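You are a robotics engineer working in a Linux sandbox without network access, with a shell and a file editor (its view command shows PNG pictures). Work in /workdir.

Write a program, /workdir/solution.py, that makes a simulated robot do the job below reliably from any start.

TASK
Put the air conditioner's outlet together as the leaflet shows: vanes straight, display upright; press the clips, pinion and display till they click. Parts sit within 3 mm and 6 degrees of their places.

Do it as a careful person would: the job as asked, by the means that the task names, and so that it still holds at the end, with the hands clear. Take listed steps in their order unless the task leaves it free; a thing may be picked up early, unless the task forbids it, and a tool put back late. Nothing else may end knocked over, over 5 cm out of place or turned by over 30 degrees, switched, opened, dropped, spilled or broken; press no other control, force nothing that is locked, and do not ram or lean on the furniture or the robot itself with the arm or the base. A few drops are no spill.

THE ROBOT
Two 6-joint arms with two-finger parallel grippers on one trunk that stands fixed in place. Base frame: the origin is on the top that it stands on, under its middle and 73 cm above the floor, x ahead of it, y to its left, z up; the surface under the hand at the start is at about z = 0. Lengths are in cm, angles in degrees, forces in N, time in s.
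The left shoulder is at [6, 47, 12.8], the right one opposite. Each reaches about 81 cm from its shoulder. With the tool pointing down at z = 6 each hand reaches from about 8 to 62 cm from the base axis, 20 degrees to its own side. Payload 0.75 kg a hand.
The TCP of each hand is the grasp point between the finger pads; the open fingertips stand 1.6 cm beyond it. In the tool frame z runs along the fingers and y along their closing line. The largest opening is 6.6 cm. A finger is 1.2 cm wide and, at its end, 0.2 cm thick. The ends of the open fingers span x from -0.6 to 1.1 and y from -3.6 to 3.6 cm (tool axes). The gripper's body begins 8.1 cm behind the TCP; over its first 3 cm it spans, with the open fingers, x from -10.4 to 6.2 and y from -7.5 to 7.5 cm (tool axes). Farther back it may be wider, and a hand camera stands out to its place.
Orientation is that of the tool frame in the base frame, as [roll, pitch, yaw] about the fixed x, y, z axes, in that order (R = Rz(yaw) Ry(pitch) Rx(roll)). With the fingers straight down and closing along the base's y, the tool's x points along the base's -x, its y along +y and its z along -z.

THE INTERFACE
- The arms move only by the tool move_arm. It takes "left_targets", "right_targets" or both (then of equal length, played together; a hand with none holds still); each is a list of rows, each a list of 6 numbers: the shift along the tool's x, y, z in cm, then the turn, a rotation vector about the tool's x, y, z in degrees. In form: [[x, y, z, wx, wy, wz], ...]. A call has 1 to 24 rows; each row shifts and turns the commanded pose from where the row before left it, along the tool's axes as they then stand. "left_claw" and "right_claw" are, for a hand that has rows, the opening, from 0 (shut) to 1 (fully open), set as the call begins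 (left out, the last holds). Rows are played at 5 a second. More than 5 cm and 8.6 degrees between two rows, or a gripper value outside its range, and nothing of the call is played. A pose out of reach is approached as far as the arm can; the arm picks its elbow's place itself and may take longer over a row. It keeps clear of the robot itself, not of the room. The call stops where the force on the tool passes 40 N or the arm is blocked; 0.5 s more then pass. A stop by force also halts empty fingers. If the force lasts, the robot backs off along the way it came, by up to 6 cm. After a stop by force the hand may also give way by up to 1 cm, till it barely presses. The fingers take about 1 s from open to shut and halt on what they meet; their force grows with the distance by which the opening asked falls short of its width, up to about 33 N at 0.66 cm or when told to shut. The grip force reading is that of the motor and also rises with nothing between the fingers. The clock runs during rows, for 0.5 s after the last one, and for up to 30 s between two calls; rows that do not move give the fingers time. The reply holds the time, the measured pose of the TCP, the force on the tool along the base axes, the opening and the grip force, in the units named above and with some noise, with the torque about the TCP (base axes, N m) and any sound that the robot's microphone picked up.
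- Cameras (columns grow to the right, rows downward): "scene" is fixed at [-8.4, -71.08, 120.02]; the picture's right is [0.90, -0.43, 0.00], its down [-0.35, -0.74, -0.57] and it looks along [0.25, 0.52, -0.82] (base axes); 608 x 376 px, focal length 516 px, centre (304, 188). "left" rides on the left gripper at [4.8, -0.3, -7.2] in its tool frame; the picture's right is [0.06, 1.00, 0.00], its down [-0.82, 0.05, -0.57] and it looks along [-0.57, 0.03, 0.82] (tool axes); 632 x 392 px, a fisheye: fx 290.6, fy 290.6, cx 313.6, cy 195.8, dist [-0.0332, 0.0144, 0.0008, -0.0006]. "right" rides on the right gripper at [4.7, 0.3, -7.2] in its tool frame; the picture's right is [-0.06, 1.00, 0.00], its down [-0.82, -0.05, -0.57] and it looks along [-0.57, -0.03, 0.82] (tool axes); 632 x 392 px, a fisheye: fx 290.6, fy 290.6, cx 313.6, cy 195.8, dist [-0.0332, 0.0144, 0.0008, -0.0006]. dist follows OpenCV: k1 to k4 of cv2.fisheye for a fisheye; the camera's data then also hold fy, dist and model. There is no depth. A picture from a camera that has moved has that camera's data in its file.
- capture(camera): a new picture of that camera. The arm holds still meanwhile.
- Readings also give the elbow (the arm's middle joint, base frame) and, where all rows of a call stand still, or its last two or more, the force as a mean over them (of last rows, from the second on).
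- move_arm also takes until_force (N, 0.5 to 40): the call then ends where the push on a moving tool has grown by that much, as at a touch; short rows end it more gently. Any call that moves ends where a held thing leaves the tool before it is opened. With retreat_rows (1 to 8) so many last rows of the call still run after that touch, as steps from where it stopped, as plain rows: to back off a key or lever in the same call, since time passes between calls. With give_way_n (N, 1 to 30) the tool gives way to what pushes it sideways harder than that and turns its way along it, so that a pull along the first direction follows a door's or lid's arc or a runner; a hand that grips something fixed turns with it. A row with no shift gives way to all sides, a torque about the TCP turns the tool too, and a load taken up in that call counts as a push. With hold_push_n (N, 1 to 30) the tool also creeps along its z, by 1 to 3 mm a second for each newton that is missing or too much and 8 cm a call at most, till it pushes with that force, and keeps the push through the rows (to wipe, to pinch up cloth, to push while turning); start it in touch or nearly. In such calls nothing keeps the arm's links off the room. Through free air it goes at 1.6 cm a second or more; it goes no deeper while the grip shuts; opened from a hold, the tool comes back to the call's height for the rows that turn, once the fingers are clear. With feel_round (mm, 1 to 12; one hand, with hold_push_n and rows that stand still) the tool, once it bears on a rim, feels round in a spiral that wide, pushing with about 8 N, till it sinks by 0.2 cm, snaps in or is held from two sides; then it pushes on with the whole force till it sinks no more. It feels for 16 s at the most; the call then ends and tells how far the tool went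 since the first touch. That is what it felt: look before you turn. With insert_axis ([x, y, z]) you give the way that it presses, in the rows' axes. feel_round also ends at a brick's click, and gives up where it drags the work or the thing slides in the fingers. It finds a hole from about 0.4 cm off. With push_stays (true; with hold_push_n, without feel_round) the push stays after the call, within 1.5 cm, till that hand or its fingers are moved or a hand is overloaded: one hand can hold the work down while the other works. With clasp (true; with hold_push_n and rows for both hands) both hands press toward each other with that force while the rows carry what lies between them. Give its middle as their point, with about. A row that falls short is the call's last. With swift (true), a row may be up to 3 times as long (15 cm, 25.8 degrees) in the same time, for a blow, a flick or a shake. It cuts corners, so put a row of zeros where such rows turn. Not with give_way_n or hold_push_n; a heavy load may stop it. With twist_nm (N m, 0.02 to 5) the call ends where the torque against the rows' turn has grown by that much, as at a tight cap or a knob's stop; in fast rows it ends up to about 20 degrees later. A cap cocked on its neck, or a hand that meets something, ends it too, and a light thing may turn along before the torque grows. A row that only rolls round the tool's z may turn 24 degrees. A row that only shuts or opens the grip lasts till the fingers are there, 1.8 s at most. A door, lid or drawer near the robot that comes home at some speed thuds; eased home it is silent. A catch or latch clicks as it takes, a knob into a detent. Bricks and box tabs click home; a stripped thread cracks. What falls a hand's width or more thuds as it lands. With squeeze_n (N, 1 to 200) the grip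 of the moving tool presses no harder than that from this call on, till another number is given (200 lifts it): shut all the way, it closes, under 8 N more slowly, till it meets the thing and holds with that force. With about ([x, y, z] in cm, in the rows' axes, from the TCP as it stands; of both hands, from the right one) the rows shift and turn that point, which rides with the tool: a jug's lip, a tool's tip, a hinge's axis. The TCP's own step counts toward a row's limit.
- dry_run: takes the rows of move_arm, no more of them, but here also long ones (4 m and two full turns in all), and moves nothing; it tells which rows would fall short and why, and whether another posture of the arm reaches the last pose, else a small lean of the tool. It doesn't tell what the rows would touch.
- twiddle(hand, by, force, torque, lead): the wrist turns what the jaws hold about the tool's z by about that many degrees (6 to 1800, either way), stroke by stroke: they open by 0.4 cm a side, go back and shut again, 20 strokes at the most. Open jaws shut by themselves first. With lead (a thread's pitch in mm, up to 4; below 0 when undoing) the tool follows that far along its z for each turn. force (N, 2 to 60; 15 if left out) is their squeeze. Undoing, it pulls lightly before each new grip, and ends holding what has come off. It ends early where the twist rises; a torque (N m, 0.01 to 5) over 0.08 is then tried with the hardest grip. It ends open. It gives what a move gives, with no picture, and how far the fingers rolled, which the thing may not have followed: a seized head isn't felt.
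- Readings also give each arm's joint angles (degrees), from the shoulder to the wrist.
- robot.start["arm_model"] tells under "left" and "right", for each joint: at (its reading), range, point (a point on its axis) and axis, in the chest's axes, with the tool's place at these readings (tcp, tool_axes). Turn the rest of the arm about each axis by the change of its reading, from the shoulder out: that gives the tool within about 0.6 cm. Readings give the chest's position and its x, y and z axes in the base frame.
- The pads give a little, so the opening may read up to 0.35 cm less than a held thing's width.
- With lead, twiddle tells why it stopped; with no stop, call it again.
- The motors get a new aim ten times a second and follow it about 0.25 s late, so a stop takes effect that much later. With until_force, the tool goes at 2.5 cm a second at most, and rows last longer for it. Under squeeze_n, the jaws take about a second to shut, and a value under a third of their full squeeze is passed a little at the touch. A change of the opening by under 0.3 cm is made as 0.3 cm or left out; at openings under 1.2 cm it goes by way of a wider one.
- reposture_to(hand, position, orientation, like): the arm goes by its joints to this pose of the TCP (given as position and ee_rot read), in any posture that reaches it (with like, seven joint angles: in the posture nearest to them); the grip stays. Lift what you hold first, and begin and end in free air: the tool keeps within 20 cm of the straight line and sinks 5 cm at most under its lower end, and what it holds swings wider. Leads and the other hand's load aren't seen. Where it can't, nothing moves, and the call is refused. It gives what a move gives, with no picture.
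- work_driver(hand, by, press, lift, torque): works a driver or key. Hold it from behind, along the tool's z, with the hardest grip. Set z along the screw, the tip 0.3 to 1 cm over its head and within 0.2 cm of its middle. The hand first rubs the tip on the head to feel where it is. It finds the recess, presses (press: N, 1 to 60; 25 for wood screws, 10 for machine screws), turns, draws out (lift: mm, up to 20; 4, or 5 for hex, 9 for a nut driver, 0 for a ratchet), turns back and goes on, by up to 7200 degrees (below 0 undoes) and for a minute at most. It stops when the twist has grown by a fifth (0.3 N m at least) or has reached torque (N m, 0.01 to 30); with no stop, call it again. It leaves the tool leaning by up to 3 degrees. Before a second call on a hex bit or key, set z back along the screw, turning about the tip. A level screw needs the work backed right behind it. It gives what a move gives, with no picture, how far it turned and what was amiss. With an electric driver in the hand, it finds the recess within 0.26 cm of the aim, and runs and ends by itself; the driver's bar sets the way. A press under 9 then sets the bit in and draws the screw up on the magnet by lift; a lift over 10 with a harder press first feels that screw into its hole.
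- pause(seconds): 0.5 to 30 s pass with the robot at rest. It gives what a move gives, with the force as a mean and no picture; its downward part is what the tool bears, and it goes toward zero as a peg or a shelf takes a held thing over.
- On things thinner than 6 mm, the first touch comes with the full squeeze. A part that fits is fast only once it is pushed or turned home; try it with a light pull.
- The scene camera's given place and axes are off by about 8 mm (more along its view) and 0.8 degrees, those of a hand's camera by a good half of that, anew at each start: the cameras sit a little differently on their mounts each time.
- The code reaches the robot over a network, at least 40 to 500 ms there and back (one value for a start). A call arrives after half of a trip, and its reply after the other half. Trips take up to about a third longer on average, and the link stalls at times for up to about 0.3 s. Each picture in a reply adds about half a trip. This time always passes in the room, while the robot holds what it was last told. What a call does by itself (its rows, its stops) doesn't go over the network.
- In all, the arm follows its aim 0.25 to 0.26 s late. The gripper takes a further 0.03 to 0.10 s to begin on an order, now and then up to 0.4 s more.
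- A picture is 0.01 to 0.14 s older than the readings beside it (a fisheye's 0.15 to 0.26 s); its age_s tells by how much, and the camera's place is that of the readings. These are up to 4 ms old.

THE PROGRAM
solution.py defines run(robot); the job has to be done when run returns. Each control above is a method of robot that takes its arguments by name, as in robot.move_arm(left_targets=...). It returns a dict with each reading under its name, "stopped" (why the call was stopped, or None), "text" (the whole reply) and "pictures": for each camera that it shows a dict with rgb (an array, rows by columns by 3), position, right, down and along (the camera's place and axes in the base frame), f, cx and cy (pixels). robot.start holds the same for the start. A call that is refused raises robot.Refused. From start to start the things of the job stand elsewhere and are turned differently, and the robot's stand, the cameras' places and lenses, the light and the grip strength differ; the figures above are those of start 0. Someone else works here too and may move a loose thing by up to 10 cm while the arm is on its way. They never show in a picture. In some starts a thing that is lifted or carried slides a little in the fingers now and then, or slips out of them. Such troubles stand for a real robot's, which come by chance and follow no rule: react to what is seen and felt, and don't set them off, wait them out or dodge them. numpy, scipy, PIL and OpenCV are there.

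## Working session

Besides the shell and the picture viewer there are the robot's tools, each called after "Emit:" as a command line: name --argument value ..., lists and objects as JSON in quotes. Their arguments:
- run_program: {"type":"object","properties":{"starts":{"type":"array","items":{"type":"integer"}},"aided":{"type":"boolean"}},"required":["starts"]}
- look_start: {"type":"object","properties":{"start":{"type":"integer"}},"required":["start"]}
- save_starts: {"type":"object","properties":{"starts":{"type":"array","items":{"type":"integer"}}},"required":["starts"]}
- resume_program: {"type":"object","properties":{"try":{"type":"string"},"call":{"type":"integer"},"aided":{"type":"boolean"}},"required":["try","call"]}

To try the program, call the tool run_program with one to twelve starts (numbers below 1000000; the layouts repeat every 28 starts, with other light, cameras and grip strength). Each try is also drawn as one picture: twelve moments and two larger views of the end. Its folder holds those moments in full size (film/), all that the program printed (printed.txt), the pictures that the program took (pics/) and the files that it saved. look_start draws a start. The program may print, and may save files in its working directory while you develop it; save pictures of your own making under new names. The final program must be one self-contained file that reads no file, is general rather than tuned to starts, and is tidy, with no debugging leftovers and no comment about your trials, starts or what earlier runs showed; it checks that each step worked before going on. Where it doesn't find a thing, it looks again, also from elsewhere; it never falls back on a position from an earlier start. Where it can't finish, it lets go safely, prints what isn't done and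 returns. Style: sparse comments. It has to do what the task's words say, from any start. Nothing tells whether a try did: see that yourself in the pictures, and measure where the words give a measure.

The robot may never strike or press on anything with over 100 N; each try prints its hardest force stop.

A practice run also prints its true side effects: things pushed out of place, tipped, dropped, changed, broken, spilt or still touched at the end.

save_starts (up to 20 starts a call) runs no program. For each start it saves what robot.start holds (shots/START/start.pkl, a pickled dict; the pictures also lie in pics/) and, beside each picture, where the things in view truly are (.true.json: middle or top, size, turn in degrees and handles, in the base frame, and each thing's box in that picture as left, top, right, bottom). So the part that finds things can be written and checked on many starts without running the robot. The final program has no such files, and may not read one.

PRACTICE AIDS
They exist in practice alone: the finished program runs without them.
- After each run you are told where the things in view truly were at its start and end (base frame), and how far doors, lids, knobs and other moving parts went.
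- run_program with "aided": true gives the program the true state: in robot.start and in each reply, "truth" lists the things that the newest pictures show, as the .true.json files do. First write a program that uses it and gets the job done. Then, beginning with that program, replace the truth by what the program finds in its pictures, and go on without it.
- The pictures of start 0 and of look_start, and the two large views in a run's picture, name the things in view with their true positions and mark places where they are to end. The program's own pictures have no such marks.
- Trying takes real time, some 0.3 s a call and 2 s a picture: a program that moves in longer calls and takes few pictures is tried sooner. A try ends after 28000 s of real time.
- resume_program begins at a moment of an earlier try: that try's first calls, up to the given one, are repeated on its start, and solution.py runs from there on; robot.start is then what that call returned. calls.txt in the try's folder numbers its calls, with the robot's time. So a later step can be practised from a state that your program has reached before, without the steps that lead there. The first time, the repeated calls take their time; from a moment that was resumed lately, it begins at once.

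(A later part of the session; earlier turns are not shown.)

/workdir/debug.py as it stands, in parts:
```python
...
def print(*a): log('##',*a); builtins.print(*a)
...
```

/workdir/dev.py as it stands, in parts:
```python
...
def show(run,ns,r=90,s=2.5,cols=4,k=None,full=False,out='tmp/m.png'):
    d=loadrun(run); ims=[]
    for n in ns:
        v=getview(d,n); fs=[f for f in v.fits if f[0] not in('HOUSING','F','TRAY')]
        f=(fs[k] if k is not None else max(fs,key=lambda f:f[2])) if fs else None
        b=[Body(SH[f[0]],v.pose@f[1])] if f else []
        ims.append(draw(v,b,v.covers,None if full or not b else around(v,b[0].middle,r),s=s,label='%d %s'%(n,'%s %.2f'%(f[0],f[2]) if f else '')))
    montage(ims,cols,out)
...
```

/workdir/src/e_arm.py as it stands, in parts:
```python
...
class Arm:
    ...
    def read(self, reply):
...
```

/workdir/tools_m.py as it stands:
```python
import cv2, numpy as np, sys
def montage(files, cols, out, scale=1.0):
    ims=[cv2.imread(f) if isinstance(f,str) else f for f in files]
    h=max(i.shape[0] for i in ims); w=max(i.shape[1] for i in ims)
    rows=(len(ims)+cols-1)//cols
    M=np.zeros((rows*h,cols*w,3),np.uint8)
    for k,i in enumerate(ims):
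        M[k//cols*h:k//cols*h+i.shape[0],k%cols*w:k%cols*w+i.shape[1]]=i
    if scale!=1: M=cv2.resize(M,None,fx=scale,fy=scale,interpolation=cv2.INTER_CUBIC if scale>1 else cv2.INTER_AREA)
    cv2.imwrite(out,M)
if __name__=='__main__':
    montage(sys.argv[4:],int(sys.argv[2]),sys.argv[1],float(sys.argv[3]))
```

Emit:
run_program --starts '[0,9,21]'

```text
start 0: the program ran to its end; ended at 2058 s after 1493 calls; force stops 0; side effects: none; picture: runs/021_start0/film.png
truly, at the start (base frame, cm): air vane middle [22.9, 42.9, 3.5], turned -76.0 degrees; air vane middle [23.9, 38.8, 3.5], turned -76.0 degrees; air vane middle [24.9, 34.7, 3.5], turned -76.0 degrees; air vane middle [26.0, 30.6, 3.5], turned -76.0 degrees; air vane middle [31.4, 45.0, 3.5], turned -76.0 degrees; air vane middle [32.4, 40.9, 3.5], turned -76.0 degrees; air vane middle [33.5, 36.9, 3.5], turned -76.0 degrees; air vane middle [34.5, 32.8, 3.5], turned -76.0 degrees; link bar middle [14.5, -24.4, 1.2], turned -15.0 degrees; link bar middle [38.8, -30.8, 1.2], turned -8.0 degrees; louvre flap middle [41.8, 5.3, 1.6], turned -98.0 degrees; swing motor middle [8.5, -12.9, 1.5], turned 8.0 degrees; bearing clip middle [38.3, -26.1, 0.6], turned -58.0 degrees; bearing clip middle [13.1, 4.2, 0.6], turned 68.0 degrees; drive pinion middle [55.0, -31.3, 0.9], turned -172.0 degrees; display module middle [32.3, -41.0, 1.1], turned 98.0 degrees
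truly, at the end (base frame, cm): air vane middle [29.8, -3.0, 3.5], turned -90.0 degrees; air vane middle [29.8, -10.0, 3.5], turned -90.0 degrees; air vane middle [29.8, 8.5, 3.5], turned -90.0 degrees; air vane middle [29.8, 15.5, 3.5], turned -90.0 degrees; air vane middle [29.8, 0.5, 3.5], turned -91.0 degrees; air vane middle [29.8, -6.5, 3.5], turned -90.0 degrees; air vane middle [29.8, 5.0, 3.5], turned -90.0 degrees; air vane middle [29.8, 12.0, 3.5], turned -90.0 degrees; link bar middle [31.6, 10.3, 5.2], turned 90.0 degrees; link bar middle [31.6, -4.8, 5.2], turned 90.0 degrees; louvre flap middle [22.6, 2.6, 3.2], turned -90.0 degrees; swing motor middle [29.2, -15.4, 2.3], turned -90.0 degrees; bearing clip middle [24.0, -12.4, 3.6], turned 90.0 degrees; bearing clip middle [24.0, 17.8, 3.6], turned -90.0 degrees; drive pinion middle [30.2, -14.4, 3.6], turned -12.0 degrees; display module middle [32.3, -41.0, 1.1], turned 98.0 degrees
Stopped: the pinion could not be put in
Not done: pinion, display
cpu 133 calls 1353 pics 181 clock 2058

start 9: the program ran to its end; ended at 2812 s after 2165 calls; force stops 0; side effects: none; picture: runs/021_start9/film.png
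truly, at the start (base frame, cm): air vane middle [19.2, 39.5, 3.5], turned -89.0 degrees; air vane middle [19.3, 35.3, 3.5], turned -89.0 degrees; air vane middle [19.4, 31.1, 3.5], turned -89.0 degrees; air vane middle [19.5, 26.9, 3.5], turned -89.0 degrees; air vane middle [28.0, 39.7, 3.5], turned -89.0 degrees; air vane middle [28.1, 35.5, 3.5], turned -89.0 degrees; air vane middle [28.2, 31.3, 3.5], turned -89.0 degrees; air vane middle [28.3, 27.1, 3.5], turned -89.0 degrees; link bar middle [15.4, -20.7, 1.6], turned -179.0 degrees; link bar middle [24.9, -4.9, 2.0], turned -76.0 degrees; louvre flap middle [42.1, -0.4, 1.6], turned -92.0 degrees; swing motor middle [54.3, -34.5, 1.5], turned -136.0 degrees; bearing clip middle [12.4, -16.5, 0.6], turned 39.0 degrees; bearing clip middle [19.5, -28.0, 0.6], turned -41.0 degrees; drive pinion middle [40.1, -21.3, 0.9], turned 117.0 degrees; display module middle [39.2, -29.2, 1.1], turned -118.0 degrees
truly, at the end (base frame, cm): air vane middle [29.8, -4.5, 3.5], turned -90.0 degrees; air vane middle [29.8, -11.5, 3.5], turned -89.0 degrees; air vane middle [29.8, 0.0, 3.5], turned -91.0 degrees; air vane middle [29.8, 7.0, 3.5], turned -90.0 degrees; air vane middle [29.8, -8.0, 3.5], turned -90.0 degrees; air vane middle [29.8, -15.0, 3.5], turned -89.0 degrees; air vane middle [29.8, 3.5, 3.5], turned -90.0 degrees; air vane middle [29.8, 10.5, 3.5], turned -90.0 degrees; link bar middle [31.7, 5.3, 5.2], turned -90.0 degrees; link bar middle [31.6, -9.8, 5.2], turned -90.0 degrees; louvre flap middle [22.6, -2.2, 3.2], turned -90.0 degrees; swing motor middle [29.4, -20.3, 2.3], turned -90.0 degrees; bearing clip middle [24.0, 12.8, 3.6], turned -90.0 degrees; bearing clip middle [24.0, -17.4,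 3.6], turned 88.0 degrees; drive pinion middle [29.8, -20.3, 3.7], turned 136.0 degrees; display module middle [29.0, 15.8, 1.9], turned -90.0 degrees
the right arm has no free way
the display would not go in
the display would not go in
the display would not go in
The outlet is put together.
cpu 173 calls 2031 pics 208 clock 2812

start 21: the program ran to its end; ended at 3244 s after 2096 calls; force stops 0; side effects: none; picture: runs/021_start21/film.png
truly, at the start (base frame, cm): air vane middle [22.5, 39.4, 3.5], turned -89.0 degrees; air vane middle [22.6, 35.2, 3.5], turned -89.0 degrees; air vane middle [22.6, 31.0, 3.5], turned -89.0 degrees; air vane middle [22.7, 26.8, 3.5], turned -89.0 degrees; air vane middle [31.3, 39.5, 3.5], turned -89.0 degrees; air vane middle [31.4, 35.3, 3.5], turned -89.0 degrees; air vane middle [31.4, 31.1, 3.5], turned -89.0 degrees; air vane middle [31.5, 26.9, 3.5], turned -89.0 degrees; link bar middle [19.8, -32.0, 0.6], turned 57.0 degrees; link bar middle [44.3, -28.9, 1.2], turned 6.0 degrees; louvre flap middle [44.4, -1.5, 1.6], turned -83.0 degrees; swing motor middle [16.6, -18.3, 1.5], turned -158.0 degrees; bearing clip middle [12.7, -27.5, 0.6], turned -108.0 degrees; bearing clip middle [61.5, -29.5, 0.6], turned 55.0 degrees; drive pinion middle [15.3, -9.6, 0.9], turned 103.0 degrees; display module middle [39.4, -44.1, 1.1], turned 164.0 degrees
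truly, at the end (base frame, cm): air vane middle [29.8, -4.5, 3.5], turned -92.0 degrees; air vane middle [29.8, -11.5, 3.5], turned -90.0 degrees; air vane middle [29.8, 0.0, 3.5], turned -90.0 degrees; air vane middle [29.8, 7.0, 3.5], turned -91.0 degrees; air vane middle [29.8, -8.0, 3.5], turned -90.0 degrees; air vane middle [29.8, -15.0, 3.5], turned -90.0 degrees; air vane middle [29.8, 3.5, 3.5], turned -91.0 degrees; air vane middle [29.8, 10.5, 3.5], turned -91.0 degrees; link bar middle [31.7, -9.7, 5.2], turned 90.0 degrees; link bar middle [31.6, 5.3, 5.2], turned 90.0 degrees; louvre flap middle [22.6, -2.3, 3.2], turned -90.0 degrees; swing motor middle [29.5, -20.3, 2.3], turned -87.0 degrees; bearing clip middle [24.0, 12.8, 3.6], turned -90.0 degrees; bearing clip middle [24.0, -17.3, 3.6], turned 90.0 degrees; drive pinion middle [29.8, -20.3, 3.7], turned 90.0 degrees; display module middle [29.0, 15.8, 1.9], turned -90.0 degrees
the fingers could not get round the clip
the fingers could not get round the clip
the fingers could not get round the clip
the left arm has no free way
the display would not go in
The outlet is put together.
cpu 202 calls 1954 pics 207 clock 3244
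```

View /workdir/runs/021_start9/film.png

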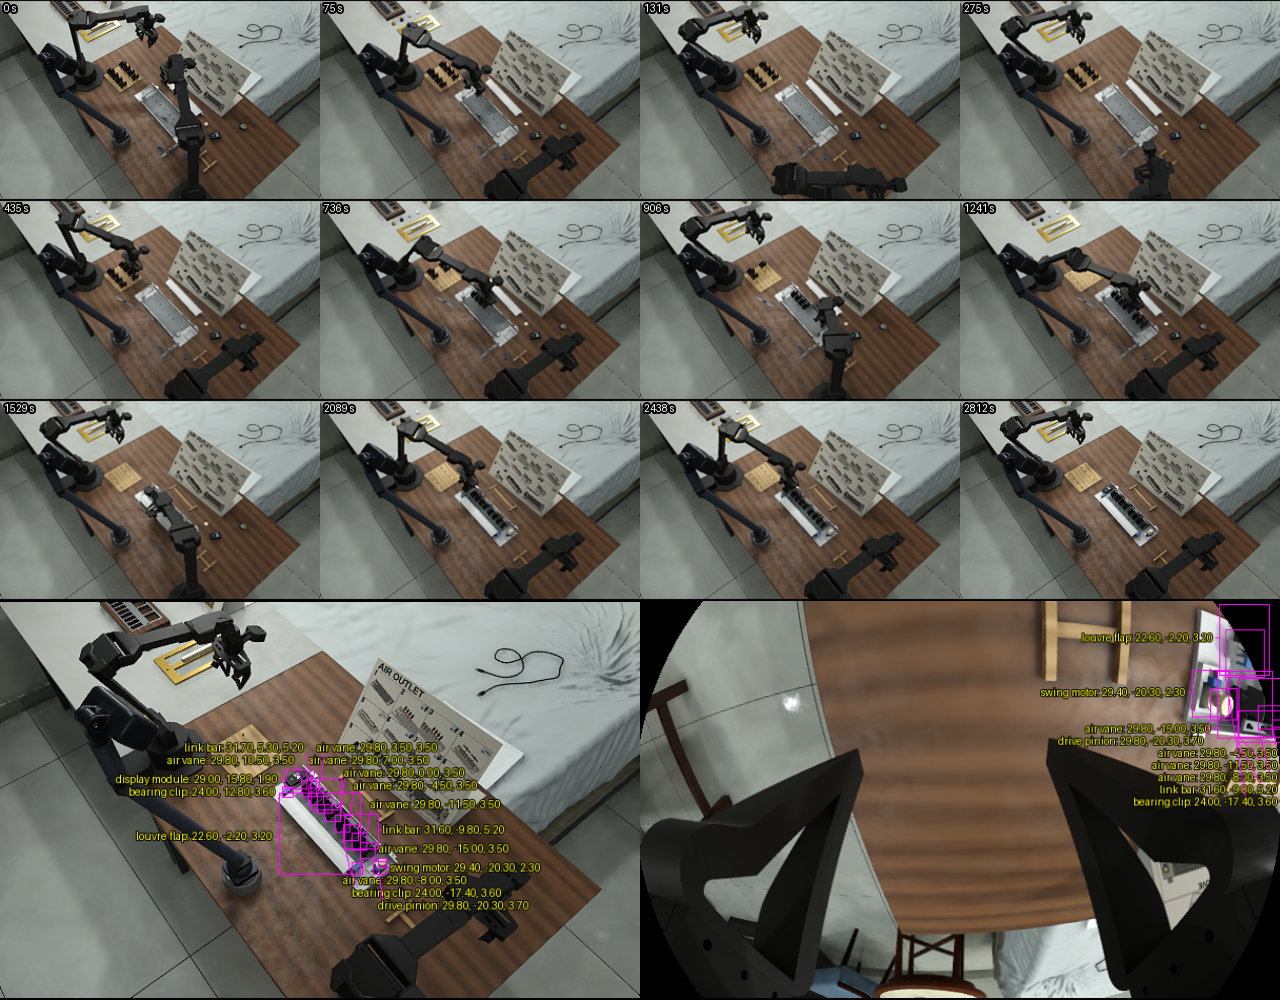

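```bash
cd /workdir && sed -n '/PLAN pinion/,$p' runs/021_start0/log.txt | cut -c1-150 | grep -v "  cmd\|steer\|fingers" | head -70
```

```text
PLAN pinion t1799 c1183 right from [ 54.2 -31.4   0.8] lean (-15, 0) w 2.16 -> [ 29.1 -15.5   2.9] lean (-15, 0) slop 0 up 0 SEAT
[147 r c1187]
     check PINION 0.64 sup 0.69 shown 1.00 [ 0.03 -0.08  0.   -0.05  0.02 -2.68] [ 54.28 -31.52   0.85]
   > rise
[148 r c1204]
     grip 0.60 [-0.01  0.01 -0.02  0.15 -0.97  0.04] w 2.06
   > insert
[149 r c1208 H 0.76 d[ 0.09  0.05 -0.04]]
     grip 0.42 0.38 [-0.   -0.   -0.   -0.    0.08 -0.  ] w 2.06
[150 r c1213 H 0.76 d[-0.03 -0.1  -0.1 ]]
     grip 0.40 0.54 [0.43 0.03 0.12 1.64 1.81 0.38] w 2.06
   > rise
[151 r c1232 H 0.76 d[-0.05 -0.07 -0.31]]
     grip 0.12 0.49 [ 0.48 -0.11  0.16 -0.78  1.64 -1.11] w 2.06
   > press
   > let_go
   > rise
[152 r c1268 H 0.79 d[0.11 0.09 0.31]]
     check PINION 0.15 sup 0.22 shown 1.00 [-0.45 -0.3  -0.    0.05 -0.07  0.22] [ 28.66 -15.57   3.1 ]
   > inspect
[153 r c1271 H 0.80 d[-0.07 -0.28  0.06]]
     check PINION 0.29 sup 0.36 shown 1.00 [-0.26 -0.8  -0.   -0.01  0.01 -0.35] [ 28.86 -16.07   3.1 ]
   > inspect
[154 r c1274 H 0.83 d[ 0.17 -0.36  0.05]]
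     check PINION 0.52 sup 0.53 shown 0.99 [ 0.52  0.95  0.01 -0.01  0.1   1.42] [ 29.65 -14.34   3.1 ]
ERROR pinion [ 0.59  1.17 -0.65  0.8  -0.43  0.  ]
PLAN pinion t1926 c1274 right from [ 29.7 -14.3   3.1] lean (1, 0) w 2.16 -> [ 29.1 -15.5   2.9] lean (0, 0) slop 0 up 0 SEAT
[155 r c1277 H 0.80 d[-0.29 -0.26 -0.64]]
     check PINION 0.39 sup 0.40 shown 0.99 [0.02 0.04 0.01 0.01 0.04 1.72] [ 29.68 -14.3    3.11]
   > inspect
[156 r c1280 H 0.82 d[0.11 0.23 0.41]]
     check PINION 0.44 sup 0.45 shown 0.99 [-0.13  0.08  0.   -0.02 -0.02  0.63] [ 29.53 -14.26   3.11]
PLAN pinion t1934 c1280 right from [ 29.5 -14.3   3.1] lean (1, 0) w 2.16 -> [ 29.1 -15.5   2.9] lean (0, 0) slop 0 up 0 SEAT
[157 r c1283 H 0.78 d[-0.01 -0.28 -0.27]]
     check PINION 0.35 sup 0.35 shown 0.99 [ 0.15 -0.02  0.01  0.07  0.07  2.3 ] [ 29.67 -14.29   3.11]
   > inspect
[158 r c1286 H 0.82 d[0.04 0.3  0.27]]
     check PINION 0.46 sup 0.47 shown 0.99 [ 0.01 -0.03  0.   -0.01 -0.01  0.55] [ 29.54 -14.28   3.11]
PLAN pinion t1945 c1286 right from [ 29.5 -14.3   3.1] lean (1, 0) w 2.16 -> [ 29.1 -15.5   2.9] lean (0, 0) slop 0 up 0 SEAT
[159 r c1289 H 0.81 d[-0.13 -0.13 -0.28]]
     check PINION 0.34 sup 0.35 shown 0.99 [ 0.15 -0.01  0.    0.02  0.06  1.49] [ 29.69 -14.3    3.11]
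   > inspect
[160 r c1292 H 0.82 d[0.01 0.12 0.51]]
     check PINION 0.43 sup 0.44 shown 0.99 [ 0.    0.01  0.   -0.01 -0.01  0.94] [ 29.54 -14.28   3.11]
PLAN pinion t1954 c1292 right from [ 29.5 -14.3   3.1] lean (1, 0) w 2.16 -> [ 29.1 -15.5   2.9] lean (0, 0) slop 0 up 0 SEAT
[161 r c1295 H 0.79 d[-0.    0.11 -0.22]]
     check PINION 0.35 sup 0.36 shown 0.99 [ 0.12 -0.01  0.01  0.03  0.09  0.32] [ 29.66 -14.29   3.12]
   > inspect
[162 r c1298 H 0.83 d[0.08 0.08 0.38]]
     check PINION 0.45 sup 0.46 shown 0.99 [-0.01  0.01  0.   -0.01 -0.01  0.4 ] [ 29.53 -14.27   3.11]
PLAN pinion t1965 c1298 right from [ 29.5 -14.3   3.1] lean (1, 0) w 2.16 -> [ 29.1 -15.5   2.9] lean (0, 0) slop 0 up 0 SEAT
[163 r c1301 H 0.79 d[-0.06 -0.28 -0.29]]
     check PINION 0.38 sup 0.39 shown 0.99 [ 0.12 -0.    0.01  0.01  0.08 -0.29] [ 29.65 -14.27   3.12]
   > inspect
[164 r c1304 H 0.78 d[0.09 0.16 0.43]]
     check PINION 0.43 sup 0.44 shown 0.99 [-0.01 -0.    0.    0.   -0.03  0.24] [ 29.52 -14.27   3.11]
PLAN pinion t1975 c1304 right from [ 29.5 -14.3   3.1] lean (1, 0) w 2.16 -> [ 29.1 -15.5   2.9] lean (0, 0) slop 0 up 0 SEAT
[165 r c1307 H 0.80 d[ 0.13 -0.11 -0.23]]
     check PINION 0.37 sup 0.38 shown 0.99 [ 0.13 -0.01  0.01  0.01  0.07 -1.16] [ 29.66 -14.28   3.12]
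   > inspect
[166 r c1310 H 0.81 d[0.11 0.06 0.4 ]]
     check PINION 0.48 sup 0.49 shown 0.99 [ 0.01 -0.02  0.   -0.02  0.    0.09] [ 29.54 -14.29   3.11]
PLAN pinion t1985 c1310 right from [ 29.5 -14.3   3.1] lean (1, 0) w 2.16 -> [ 29.1 -15.5   2.9] lean (0, 0) slop 0 up 0 SEAT
[167 r c1313 H 0.78 d[-0.11 -0.04 -0.24]]
     check PINION 0.40 sup 0.41 shown 0.99 [ 0.13 -0.    0.    0.    0.06  2.28] [ 29.66 -14.3    3.12]
   > inspect
[168 r c1316 H 0.82 d[0.17 0.23 1.02]]
     check PINION 0.46 sup 0.48 shown 0.99 [-0.02  0.    0.   -0.01 -0.01  0.32] [ 29.52 -14.29   3.12]
PLAN pinion t1994 c1316 right from [ 29.5 -14.3   3.1] lean (1, 0) w 2.16 -> [ 29.1 -15.5   2.9] lean (0, 0) slop 0 up 0 SEAT
[169 r c1319 H 0.79 d[ 0.03 -0.03 -0.25]]
```

```bash
cd /workdir && export OMP_NUM_THREADS=1 OPENBLAS_NUM_THREADS=1; cat > tmp/q.py <<'E'
exec(open('/workdir/dev.py').read())
show('021_start0',[147,148,149,150,151,152,154,155],r=70,s=2.5,k=-1)
E
python3 tmp/q.py
```

```text
(no output)
```

View /workdir/tmp/m.png

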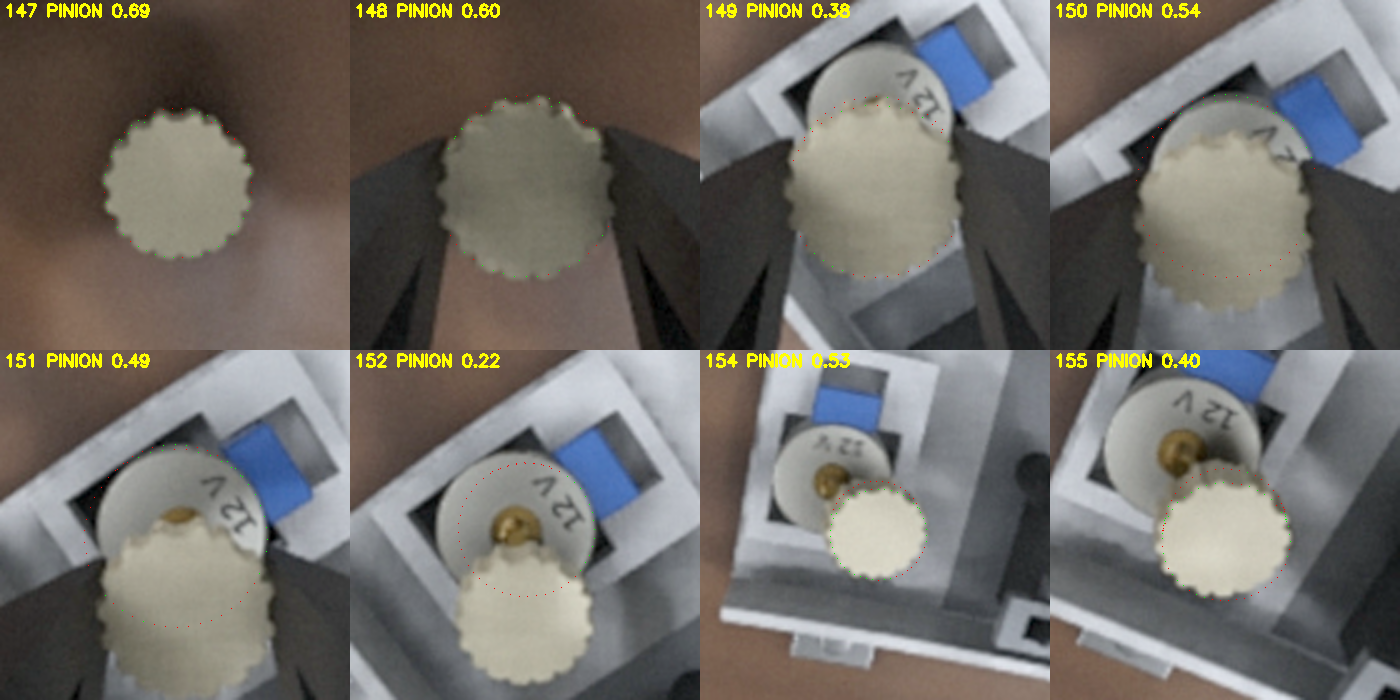

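```bash
cd /workdir && sed -n '/PLAN display.*SEAT/,$p' runs/021_start9/log.txt | cut -c1-130 | sed -n '/> insert/,$p' | head -42;  echo; sed -n '/PLAN display.*SEAT/,$p' runs/021_start9/log.txt | grep -B1 "> rise" | grep cmd | cut -c28-120 | awk 'NR<45'; sed -n '/PLAN display.*SEAT/,$p' runs/021_start9/log.txt | grep -B22 -A12 "> press" | cut -c1-120
```

```text
   > insert
[170 l c1425 H 0.76 d[-0.21  0.09 -0.3 ]]
     grip 0.93 [-0.   -0.    0.   -0.02  0.2  -0.03] w 3.08
      steer step 0.3 push None from [ 0.5  0.2  6.2 -0.   0.1  0.2]
        cmd  -0.4  -0.1  -3.0 | off  -1.1   0.3   3.7   -0.0   0.1  -0.1 | F   1.5   0.2   4.6 b 4.1 push 0.9
        cmd   0.7  -0.2  -3.0 | off  -0.9  -0.2  -0.0    0.1   0.2  -0.1 | F   0.8  -0.3   4.3 b 3.9 push 0.8
[171 l c1430 H 0.76 d[ 0.06  0.08 -0.26]]
     grip 0.83 [-0.    0.   -0.    0.05 -0.22  0.03] w 3.08
      steer step 0.15 push None from [-0.9  0.   6.3  0.1 -0.1 -0.2]
        cmd   0.7   0.0  -1.5 | off  -0.7   0.3   4.7    0.1  -0.0  -0.2 | F  -2.3   0.0   3.9 b 2.7 push -0.9
        cmd   0.5  -0.2  -1.5 | off  -0.4   0.3   3.3    0.1  -0.0  -0.2 | F  -2.5   0.1   3.8 b 2.5 push -1.0
        cmd   0.3  -0.2  -1.5 | off  -0.3   0.4   1.6    0.3   0.1   0.3 | F  -4.4   0.4   2.6 b 1.2 push -2.3
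        cmd   0.2  -0.3  -1.5 | off   0.4   0.6   0.6    0.2  -0.2   0.1 | F  -3.1  -0.1   3.1 b 1.6 push -1.9
        cmd  -0.3  -0.4  -1.1 | off   1.0   0.0  -1.4   -0.2  -0.3   0.2 | F   3.3  -0.0   3.2 b 3.2 push -0.4
      steer step 0.15 push 4 from [ 1.   0.   4.1 -0.2 -0.3  0.2]
        cmd  -0.7  -0.0  -1.5 | off   0.3   0.3   3.3   -0.3  -0.1  -0.2 | F   2.9  -0.1   4.0 b 3.8 push 0.3
        cmd  -0.2  -0.2  -1.5 | off   0.2   0.4   3.0   -0.1  -0.0  -0.1 | F  -5.4   0.8   2.4 b 2.0 push -1.6
        cmd  -0.2  -0.3  -1.5 | off   0.3   0.2   2.3   -0.1   0.0   0.0 | F  -5.5   0.9   5.9 b 4.0 push 0.4
        cmd  -0.2  -0.1  -1.5 | off   0.4   0.1   2.0   -0.1   0.0   0.0 | F  -0.7   1.0   6.8 b 5.8 push 2.2
        cmd  -0.3  -0.1  -1.5 | off   0.4   0.3   1.2   -0.1   0.0   0.0 | F  -0.9   1.3  10.4 b 9.4 push 5.8
      steer step 0.25 push 4 from [ 0.4  0.3  6.6 -0.1  0.   0. ]
      steer step 0.15 push 9 from [ 0.4  0.3  6.6 -0.1  0.   0. ]
        cmd  -0.1  -0.1  -1.5 | off   0.5   0.2   5.4   -0.3  -0.1   0.0 | F   1.3   1.1  11.6 b 11.0 push 7.4
        cmd  -0.2  -0.1  -1.5 | off   0.5   0.3   5.0   -0.3  -0.2   0.0 | F   0.8   1.2  13.1 b 12.3 push 8.7
        cmd  -0.1  -0.1  -1.5 | off   0.3   0.2   4.7   -0.4  -0.2   0.0 | F  -0.5   0.8  14.5 b 13.4 push 9.9
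   > rise
        cmd   0.0   0.0   4.7 | off   0.2   0.2   4.7   -0.4  -0.2   0.0 | F  -1.2   1.0   8.0 b 8.1 push 4.5
        cmd   0.0   0.0   2.6 | off   0.2   0.2   4.8   -0.3  -0.1   0.0 | F  -0.9   1.0   0.8 b 1.6 push -2.0
      steer step 0.3 push None from [ 2.3  0.6  6.2 -0.1 -0.1  0.1]
        cmd  -1.6  -0.5  -3.0 | off   3.7   0.2   6.4   -0.3  -0.3   0.0 | F   8.7   0.5  -3.3 b -2.3 push -5.9
        cmd  -2.6  -0.2  -3.0 | off   1.7  -0.4   2.7   -0.4  -0.3   0.0 | F  13.2   0.5  -3.2 b -1.4 push -5.0
        cmd  -1.2   0.3  -3.0 | off   1.1  -0.4   1.9   -0.5  -0.3   0.0 | F  10.8   0.5  -1.5 b -0.1 push -3.7
        cmd  -0.8   0.3  -2.4 | off   0.9  -0.1   1.8   -0.5  -0.4  -0.1 | F   6.0  -0.4  -0.6 b 0.9 push -2.7
        cmd  -0.6   0.1  -2.3 | off   0.3   0.1   1.4   -0.3  -0.2  -0.1 | F  -2.9   0.4  -0.3 b -0.2 push -3.7
        cmd  -0.2  -0.0  -1.9 | off   0.2   0.1   1.3   -0.3  -0.2  -0.1 | F  -2.9   0.2   3.0 b 1.7 push -1.8
        cmd  -0.1  -0.1  -1.8 | off  -0.4   0.1  -0.3   -0.1  -0.1  -0.2 | F  -3.8  -0.0   2.9 b 1.5 push -2.1
[172 l c1455 H 0.77 d[-0.17  0.07 -0.34]]
     grip 0.81 [-0.01 -0.   -0.02 -0.   -0.49 -0.  ] w 3.08
      steer step 0.15 push None from [-0.4  0.1  6.1 -0.  -0.6 -0.2]
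        cmd   0.3  -0.1  -1.5 | off  -2.0   0.7   2.5    0.4   0.2   0.1 | F  -9.8  -0.4   0.3 b -1.6 push -4.8
        cmd   1.4  -0.5  -1.5 | off  -1.4   0.2   2.5    0.2   0.3   0.1 | F  -7.0  -0.2   1.8 b -0.4 push -3.5
        cmd   1.0  -0.1  -1.5 | off   1.4   1.2   1.1   -0.1  -0.4   0.1 | F  -3.0   0.4   2.6 b 1.1 push -1.9

.5 | off   0.3   0.2   4.7   -0.4  -0.2   0.0 | F  -0.5   0.8  14.5 b 13.4 push 9.9
.5 | off   1.0   0.5   4.6   -0.2  -0.4   0.0 | F   0.2   1.0  13.8 b 12.9 push 9.9
.5 | off   1.4   1.2   3.7   -0.0  -0.1   0.1 | F   1.6   0.4   9.2 b 9.0 push 6.0
.5 | off   0.9  -1.1   4.4   -0.1   0.1  -0.2 | F  -2.8  -0.9  14.3 b 12.7 push 9.6
.5 | off   1.1   1.3   5.1   -0.2  -0.2   0.2 | F   5.6   2.1  12.6 b 13.1 push 9.4
.5 | off  -0.5  -0.3   3.7   -0.1   0.1  -0.4 | F  -0.3  -0.8   8.0 b 8.5 push 4.7
.5 | off   0.6   0.4   3.5   -0.1  -0.0  -0.0 | F   1.1   0.5   9.3 b 7.8 push 4.0
.5 | off  -0.2   1.8   1.8   -0.1  -0.2  -0.3 | F  -2.1   1.5  10.5 b 9.1 push 5.2
.5 | off  -0.4  -2.0   5.9   -0.1   0.0  -0.0 | F  -4.7  -3.1  15.5 b 13.4 push 9.4
.5 | off   0.2  -0.1   4.1    0.0  -0.3  -0.1 | F  -2.7   0.5  15.0 b 13.3 push 9.3
.5 | off   1.3   0.1   4.6   -0.1  -0.1  -0.2 | F   1.4  -0.4  14.7 b 14.1 push 10.2
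.5 | off   0.2   0.7   4.0    0.2  -0.1  -0.1 | F   1.0   0.1  11.4 b 10.6 push 7.0
.5 | off   0.9  -1.0   1.5   -0.3  -0.1  -0.0 | F   3.2  -1.4  10.2 b 10.1 push 7.1
.5 | off   0.0  -0.3   3.9   -0.2  -0.1  -0.5 | F  -1.3   0.1  11.0 b 9.5 push 6.9
.5 | off  -1.1  -0.6   2.9    0.0   0.0  -0.2 | F   1.0   0.1   9.8 b 9.1 push 6.2
.5 | off  -0.3  -0.3   3.5   -0.1  -0.0   0.3 | F  -2.2   0.2   8.5 b 8.1 push 5.5
.5 | off  -0.4   1.6   3.5    0.0  -0.1   0.1 | F  -1.8   0.5   8.4 b 7.1 push 4.0
.5 | off  -0.0   0.4   3.4   -0.1  -0.0   0.0 | F   2.7  -0.3   8.8 b 9.0 push 5.6
.5 | off   0.4   0.2   4.1   -0.1  -0.2   0.1 | F  -5.2   0.6  15.1 b 12.9 push 9.2
.5 | off   1.0   0.4   4.4   -0.2  -0.1   0.0 | F   0.9   1.3  14.5 b 13.8 push 10.1
.5 | off  -0.2   0.8   3.3    0.1  -0.1   0.2 | F  -0.7   0.4   8.8 b 7.8 push 4.0
.5 | off   0.6  -1.0   4.7   -0.1   0.1   0.2 | F   0.4  -1.7  14.5 b 13.6 push 9.9
.5 | off   1.0   1.1   4.7   -0.2  -0.2  -0.1 | F   2.8   2.6  13.3 b 13.0 push 9.4
.5 | off  -1.1  -0.5   1.5    0.2   0.0  -0.4 | F  -0.5   0.2  13.4 b 12.4 push 9.1
.5 | off   1.6  -0.6   1.7   -0.6  -0.2   0.1 | F  -0.3  -1.0   6.9 b 7.5 push 4.3
.5 | off  -0.2   1.7   2.9    0.2  -0.3  -0.1 | F  -0.4   1.4   8.3 b 7.3 push 4.4
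.5 | off   1.1  -0.4   3.6   -0.2  -0.2  -0.1 | F   5.5   0.3   6.4 b 7.2 push 4.7
        cmd   0.0   0.4  -3.0 | off  -0.3  -0.5   5.3   -0.1  -0.2  -0.2 | F   1.5   0.6   4.7 b 4.2 push 1.6
        cmd   0.2   0.3  -3.0 | off  -0.9  -1.7  -0.4    0.1   0.3   0.2 | F  -3.3  -0.3   2.3 b 2.5 push -0.5
[201 l c1990]
     grip 0.77 0.78 [-0.   -0.   -0.01  0.01 -0.13 -0.06] w 3.08
      steer step 0.15 push None from [-0.8 -1.6  6.2  0.2  0.2  0.3]
        cmd   0.6   1.1  -1.5 | off   1.1  -0.8   5.8   -0.1  -0.2   0.2 | F  -1.1  -0.3   3.6 b 2.6 push -0.3
        cmd  -0.8   0.6  -1.5 | off  -0.4   0.9   3.4    0.1  -0.0  -0.2 | F  -2.4  -0.3   2.6 b 2.8 push -0.2
        cmd   0.3  -0.6  -1.5 | off  -0.0   0.6   3.1   -0.1   0.1  -0.2 | F   0.3  -0.4   4.0 b 3.3 push 0.4
        cmd   0.0  -0.4  -1.5 | off  -0.2   0.8   0.3    0.1   0.3   0.3 | F  -3.5   0.2   3.1 b 1.8 push -1.2
      steer step 0.15 push 4 from [-0.2  0.8  5.8  0.1  0.3  0.3]
        cmd   0.1  -0.5  -1.5 | off   0.6   1.3   4.7   -0.1  -0.1   0.2 | F   3.1   0.5   3.5 b 3.4 push 0.5
        cmd  -0.5  -0.9  -1.5 | off   0.5  -0.2   4.1   -0.1  -0.1   0.2 | F   1.3  -0.1   4.0 b 3.6 push 0.6
        cmd  -0.3   0.1  -1.5 | off   0.4   0.1   3.2   -0.1  -0.2   0.0 | F   0.5   0.4   6.4 b 5.7 push 2.7
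        cmd  -0.3  -0.1  -1.5 | off   0.5   0.2   2.7   -0.1  -0.2   0.0 | F  -0.6   0.9   7.6 b 6.7 push 3.7
        cmd  -0.3  -0.1  -1.5 | off   0.2   0.1   1.3   -0.3   0.0  -0.2 | F  -0.4   0.6   6.7 b 6.2 push 3.2
        cmd  -0.2  -0.0  -1.5 | off   0.3   0.1   1.0   -0.3  -0.0  -0.2 | F  -1.3   0.5   8.1 b 6.8 push 3.9
        cmd  -0.2  -0.0  -1.5 | off   0.3   0.0   0.9   -0.3  -0.0  -0.2 | F  -1.5   0.3  10.8 b 9.6 push 6.7
      steer step 0.25 push 4 from [ 0.3  0.   6.3 -0.3 -0.  -0.2]
      steer step 0.15 push 9 from [ 0.3  0.   6.3 -0.3 -0.  -0.2]
        cmd  -0.1  -0.0  -1.5 | off   0.5   0.1   4.2    0.1  -0.2  -0.1 | F  -6.8   0.9  11.6 b 10.6 push 7.6
        cmd  -0.2  -0.0  -1.5 | off   0.5   0.1   3.9    0.2  -0.2  -0.1 | F  -8.6   0.7  12.1 b 10.5 push 7.6
        cmd  -0.1  -0.0  -1.5 | off   0.5   0.1   3.9    0.2  -0.2  -0.1 | F  -2.9   0.7  14.8 b 13.1 push 10.2
   > press
        cmd   0.0   0.0  -1.2 | off   0.5  -0.0   3.8    0.2  -0.2  -0.1 | F  -2.8   1.1  14.7 b 13.2 push 10.2
   REPLY left None ['heard: snap']
        cmd   0.0   0.0  -1.2 | off   0.4  -0.1   1.2    0.2  -0.0  -0.1 | F  -0.3   0.5  13.4 b 12.1 push 9.1
   > let_go
        cmd   0.0   0.0   4.5 | off   0.4  -0.1   1.2    0.2  -0.0  -0.1 | F  -1.3   1.2   5.3 b 5.8 push 2.9
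        cmd   0.0   0.0   1.9 | off   0.3  -0.1   1.3    0.3  -0.0  -0.1 | F  -5.2   0.8  -0.3 b -0.4 push -3.4
     fingers 4.18 -> 4.18 f 0 moved [0.4 0.3 0. ]
   > rise
     fingers 6.60 -> 6.58 f 0 moved [ 0.1 -0.4  1.4]
   > review
[202 l c2014 H 0.90 d[-0.01 -0.27  0.08]]
     check VANE 0.44 sup 0.58 shown 0.84 [ 0.1   0.04  0.    0.09 -0.12  0.48] [29.7  10.93  3.6 ]
```

```bash
cd /workdir && for r in 021_start9 021_start21; do sed -n '/PLAN pinion.*SEAT/,/PLAN display/p' runs/$r/log.txt | grep -B14 -A8 "> press" | cut -c1-120; done; grep -h ERROR runs/021*/log.txt | sed 's/vane [0-9]/vane/; s/left //; s/right //' | python3 -c "
import sys,numpy as np,collections
d=collections.defaultdict(list)
for l in sys.stdin:
    n,v=l[6:].split('['); d[n].append([float(x) for x in v.strip(' ]\n').split()])
np.set_printoptions(suppress=True,precision=2)
for n,v in d.items(): print(n,len(v),np.mean(v,0),np.std(v,0),np.abs(v).max(0))
"
```

```text
      steer step 0.15 push None from [ 0.5  0.6  5.8 -0.   0.1  0. ]
        cmd  -0.3  -0.4  -1.5 | off   0.1   0.6   4.5    0.0   0.1   0.0 | F   1.8   0.5   4.4 b 4.0 push 0.1
        cmd  -0.1  -0.4  -1.5 | off  -0.1   0.5   3.4    0.0   0.1  -0.0 | F   2.1   0.7   4.4 b 4.0 push 0.1
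        cmd   0.1  -0.4  -1.5 | off  -0.1   0.5   2.1    0.0   0.1   0.1 | F  -0.1   0.2   4.1 b 3.4 push -0.5
        cmd   0.1  -0.3  -1.5 | off   0.1   0.5   1.6    0.1   0.0   0.1 | F  -0.4   0.4   4.9 b 4.1 push 0.1
        cmd  -0.1  -0.3  -1.5 | off   0.4  -0.1   0.1    0.2  -0.0  -0.0 | F   0.9   0.6   4.6 b 4.0 push 0.1
      steer step 0.15 push 4 from [ 0.4 -0.1  5.6  0.2 -0.  -0. ]
        cmd  -0.3   0.1  -1.5 | off   0.2  -0.3   4.4    0.2  -0.0   0.0 | F   1.2   0.4   4.8 b 4.2 push 0.3
        cmd  -0.2   0.2  -1.5 | off  -0.3  -0.4   2.0    0.2  -0.1  -0.0 | F   1.6  -0.2   4.9 b 4.6 push 0.6
        cmd   0.2   0.3  -1.5 | off  -1.3  -0.7  -1.2   -0.5   0.0  -0.0 | F  -4.5  -0.3   2.4 b 1.6 push -2.4
      steer step 0.25 push 4 from [-1.3 -0.7  4.3 -0.5  0.  -0. ]
        cmd   0.4   0.2  -2.5 | off  -0.7  -0.6   1.8   -0.5   0.1  -0.0 | F  -2.2   0.0   3.7 b 2.4 push -1.5
        cmd   0.2   0.2  -2.3 | off   0.2  -0.6   1.3   -0.3  -0.0  -0.0 | F  -1.8   0.2   8.1 b 6.8 push 2.9
        cmd  -0.0   0.2  -1.8 | off   0.8  -0.5   1.0    0.0  -0.0   0.1 | F   2.2   0.5  12.4 b 11.9 push 8.0
   > press
        cmd   0.0   0.0  -1.2 | off   1.1  -0.3   1.1    0.0  -0.0   0.1 | F   2.6   0.3  12.9 b 12.6 push 8.6
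        cmd   0.0   0.0  -1.2 | off   1.2  -0.1   1.0    0.2  -0.2   0.1 | F   3.0   0.2  14.8 b 14.7 push 10.7
   REPLY right None ['heard: snap']
        cmd   0.0   0.0  -1.2 | off   0.8   0.1   0.3    0.2  -0.2   0.2 | F  -1.0   0.6  16.7 b 15.6 push 11.7
   > let_go
        cmd   0.0   0.0   5.5 | off   0.4   0.2   0.5    0.2  -0.1   0.1 | F   0.2   0.2   2.9 b 3.8 push -0.1
     fingers 3.17 -> 3.17 f 0 moved [-1.2 -1.2 -0.3]
   > rise
      steer step 0.15 push None from [ 0.5  0.5  6.5  0.1 -0.1  0.2]
        cmd  -0.3  -0.4  -1.5 | off   0.1   0.6   5.8    0.1  -0.1   0.2 | F   2.7   0.3   5.0 b 4.4 push 0.3
        cmd  -0.1  -0.4  -1.5 | off   0.0   0.6   2.7   -0.1   0.0  -0.0 | F  -0.9   0.5   3.4 b 3.8 push -0.3
        cmd  -0.0  -0.4  -1.5 | off   0.2   0.7   2.5    0.0   0.0   0.0 | F   2.4   0.6   5.0 b 4.4 push 0.3
        cmd  -0.1  -0.5  -1.5 | off   0.2  -0.8   1.7    0.0   0.0   0.1 | F   1.2   0.5   5.2 b 4.4 push 0.3
        cmd  -0.1   0.5  -1.5 | off  -0.8  -0.9  -0.2   -0.0   0.1   0.0 | F   2.8   0.3   5.0 b 4.5 push 0.4
      steer step 0.15 push 4 from [-0.8 -0.9  5.3 -0.   0.1  0. ]
        cmd   0.5   0.6  -1.5 | off  -1.8  -0.1   3.9   -0.1   0.1  -0.1 | F   3.2  -0.5   4.6 b 4.2 push 0.1
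        cmd   1.3   0.1  -1.5 | off  -1.3   0.0   2.2   -0.1   0.1  -0.2 | F   0.3  -0.5   4.8 b 3.8 push -0.3
        cmd   0.9  -0.0  -1.5 | off  -1.6   0.5   0.2   -0.3   0.3  -0.2 | F  -3.8  -0.7   3.2 b 1.6 push -2.5
      steer step 0.25 push 4 from [-1.6  0.5  5.7 -0.3  0.3 -0.2]
        cmd   0.5  -0.2  -2.5 | off   0.1   0.6   4.2    0.0   0.1   0.3 | F  -1.0   0.1   4.8 b 3.5 push -0.6
        cmd  -0.0  -0.2  -2.5 | off   0.9   0.9   2.4    0.0   0.1   0.3 | F  -0.7  -0.6   6.5 b 5.2 push 1.0
        cmd  -0.3  -0.3  -2.5 | off   1.1  -0.1   0.4    0.2   0.0   0.1 | F  -1.8  -0.3  12.1 b 10.1 push 6.0
   > press
        cmd   0.0   0.0  -1.2 | off   1.1  -0.2   0.3    0.2  -0.0   0.1 | F  -2.0   0.4  14.9 b 12.9 push 8.8
        cmd   0.0   0.0  -1.2 | off   1.2  -0.2   0.1    0.3  -0.1   0.1 | F  -2.1  -0.4  17.4 b 15.1 push 11.0
   REPLY right None ['heard: snap']
        cmd   0.0   0.0  -1.2 | off   1.2  -0.3  -0.6    0.4  -0.1   0.1 | F  -4.8   0.2  18.3 b 15.5 push 11.4
   > let_go
        cmd   0.0   0.0   5.4 | off   1.3  -0.4  -0.6    0.4  -0.1   0.1 | F  -2.1   0.0   7.8 b 8.0 push 3.8
        cmd   0.0   0.0   2.3 | off   1.2  -0.4  -0.5    0.4  -0.1   0.1 | F  -1.4  -0.3   2.0 b 2.6 push -1.5
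     fingers 3.15 -> 3.15 f 0 moved [-0.1 -0.3 -0.1]
vane  64 [ 0.   -0.01  0.04 -0.15 -0.14 -0.23] [0.02 0.03 0.02 0.13 0.14 0.55] [0.07 0.07 0.08 0.44 0.44 1.63]
link bar  16 [ 0.04  0.05  0.07  0.17 -0.29 -0.08] [0.05 0.07 0.09 0.53 0.8  0.18] [0.12 0.2  0.27 0.91 1.51 0.43]
flap  9 [ 0.04  0.01  0.07 -0.03  0.71  0.01] [0.01 0.12 0.03 0.07 0.22 0.04] [0.06 0.29 0.12 0.15 1.12 0.06]
motor  5 [ 0.04  0.03 -0.07  0.03 -0.11  0.12] [0.05 0.04 0.03 0.05 0.34 0.78] [0.1  0.06 0.11 0.07 0.54 1.27]
pinion  1 [ 0.59  1.17 -0.65  0.8  -0.43  0.  ] [0. 0. 0. 0. 0. 0.] [0.59 1.17 0.65 0.8  0.43 0.  ]
clip  1 [ 0.02  0.22 -0.21 -0.05 -0.39 -0.86] [0. 0. 0. 0. 0. 0.] [0.02 0.22 0.21 0.05 0.39 0.86]
```

```bash
cd /workdir && grep -v "  cmd\|steer\|fingers [0-9]\|> rise" runs/021_start21/log.txt | cut -c1-150 | sed -n '/PLAN left link/,/PLAN flap/p' | grep "PLAN\|##\|ERROR" ; grep -v "  cmd\|steer\|fingers [0-9]\|> rise" runs/021_start21/log.txt | cut -c1-150 | sed -n '/PLAN left clip/,/PLAN motor/p' | grep "PLAN\|##\|ERROR"; grep -B12 -m1 "could not get round" runs/021_start21/log.txt | cut -c1-130;  grep -B3 "no free way" runs/021_start*/log.txt | cut -c1-170
```

```text
PLAN left link bar t1504 c902 right from [ 44.2 -29.    1.2] lean (11, 0) w 0.90 -> [31.7  5.3  4. ] lean (10, 0) slop 0 up 0 SEAT
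ERROR left link bar [-0.01  0.04  0.05  0.36  0.34 -0.06]
ERROR left link bar [-0.03  0.03  0.14 -0.45 -0.36 -0.22]
PLAN right link bar t1598 c958 right from [ 19.4 -31.8   0.8] lean (-34, 1) w 1.28 -> [ 38.7 -27.2   0. ] lean (50, 0) slop 10 up 0 
PLAN right link bar t1668 c995 right from [ 38.6 -27.2   1.4] lean (0, 0) w 0.90 -> [31.6 -9.7  4. ] lean (0, 0) slop 0 up 0 SEAT
ERROR right link bar [ 0.12  0.02  0.18  0.46  1.43 -0.04]
ERROR right link bar [ 0.09  0.03  0.11  0.26 -0.2  -0.02]
PLAN flap t1751 c1047 right from [44.6 -1.5  1.5] lean (10, 1) w 4.49 -> [24.1 -2.1  3. ] lean (10, 0) slop 0 up 0 SEAT
PLAN left clip t1902 c1140 right from [ 12.6 -27.2   0.6] lean (10, 0) w 2.70 -> [13.  10.   0.6] lean (10, 0) slop 0 up 90 
PLAN left clip t1915 c1143 right from [  7.2 -29.7   0.5] lean (10, 0) w 2.70 -> [13.  10.   0.6] lean (10, 0) slop 0 up 90 
## the fingers could not get round the clip
PLAN left clip t1955 c1167 right from [  7.3 -29.6   0.4] lean (10, 0) w 2.70 -> [13.  10.   0.6] lean (10, 0) slop 0 up 90 
## the fingers could not get round the clip
PLAN left clip t1996 c1191 right from [  7.3 -29.6   0.4] lean (5, 0) w 2.70 -> [13.  10.   0.6] lean (5, 0) slop 0 up 90 
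PLAN left clip t2065 c1229 left from [13.   9.4  0.5] lean (-35, 0) w 2.70 -> [12.5 23.9  0. ] lean (50, 0) slop 5 up 0 
## the fingers could not get round the clip
PLAN left clip t2102 c1243 left from [13.   9.4  0.4] lean (-35, 0) w 2.70 -> [12.5 23.9  0. ] lean (50, 0) slop 5 up 0 
## the left arm has no free way
PLAN left clip t2138 c1264 left from [13.1  9.4  2.8] lean (-34, 1) w 2.70 -> [12.4 23.9  0. ] lean (50, 0) slop 5 up 0 
PLAN left clip t2188 c1283 left from [12.4 23.9  0.6] lean (0, 0) w 2.70 -> [24.2 13.   2.8] lean (0, 0) slop 0 up 0 SEAT
PLAN right clip t2272 c1335 right from [ 61.4 -29.6   0.6] lean (25, 0) w 2.70 -> [ 37.8 -27.8   0.7] lean (20, 0) slop 5 up 90 
PLAN right clip t2349 c1376 right from [ 38.3 -27.4   0.5] lean (45, 0) w 2.70 -> [ 38.6 -26.9   0. ] lean (-35, 0) slop 10 up 0 
PLAN right clip t2430 c1416 right from [ 38.7 -26.7   0.6] lean (0, 0) w 2.70 -> [ 23.9 -17.2   2.8] lean (0, 0) slop 0 up 0 SEAT
PLAN motor t2558 c1503 right from [ 16.5 -18.1   1.4] lean (0, 0) w 2.80 -> [ 29.7 -20.3   0.8] lean (0, 0) slop 0 up 0 SEAT
        cmd   0.2   1.0  -3.0 | off  -0.4  -1.4   7.1   -0.1  -0.2  -0.4 | F  -0.2  -1.1   6.7 b 4.4 push 0.1
        cmd   0.3   1.0  -3.0 | off  -0.6  -1.4   7.0   -0.2  -0.2  -0.4 | F  -0.4  -1.1   5.4 b 3.3 push -1.0
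        cmd   0.4   1.0  -3.0 | off  -0.8  -1.1   6.6   -0.2  -0.1  -0.4 | F   0.2  -0.7   5.5 b 3.7 push -0.6
        cmd   0.6   0.8  -3.0 | off  -0.9  -1.1   6.3   -0.2  -0.1  -0.4 | F  -0.6  -0.3   6.1 b 3.5 push -0.8
        cmd   0.6   0.8  -3.0 | off  -1.0  -1.1   6.2   -0.2  -0.1  -0.4 | F  -0.4  -1.1   5.4 b 3.2 push -1.0
        cmd   0.7   0.8  -3.0 | off  -1.0  -1.3   6.2   -0.3  -0.2  -0.4 | F  -0.7  -0.9   5.3 b 2.9 push -1.4
        cmd   0.7   0.9  -3.0 | off  -1.1  -1.3   6.1   -0.3  -0.2  -0.4 | F  -1.0  -0.3   5.2 b 2.9 push -1.4
        cmd   0.8   0.9  -3.0 | off  -1.2  -1.3   6.1   -0.3  -0.2  -0.4 | F  -0.4  -1.2   4.4 b 2.5 push -1.8
        cmd   0.9   0.9  -3.0 | off  -1.3  -1.3   6.0   -0.3  -0.2  -0.4 | F   0.0  -0.5   4.8 b 3.3 push -0.9
        cmd   0.9   0.9  -3.0 | off  -1.4  -1.2   5.9   -0.3  -0.2  -0.3 | F  -1.0  -0.8   4.3 b 1.9 push -2.3
        cmd   1.0   0.8  -3.0 | off  -1.4  -1.2   5.8   -0.3  -0.2  -0.3 | F  -1.1  -0.5   3.9 b 1.8 push -2.4
   > rise
## the fingers could not get round the clip
runs/021_start21/log.txt-[151 l c1264 H 0.82 d[ 0.01 -0.32  0.38]]
runs/021_start21/log.txt-     grip 0.90 [ 0.03  0.02 -0.01  0.24 -0.63  0.44] w 2.58
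runs/021_start21/log.txt-   > set_down
runs/021_start21/log.txt:## the left arm has no free way
--
runs/021_start9/log.txt-[138 r c1089]
runs/021_start9/log.txt-     grip 0.97 [ 0.02 -0.   -0.01 -0.12  1.1  -0.05] w 2.60
runs/021_start9/log.txt-   > set_down
runs/021_start9/log.txt:## the right arm has no free way
```

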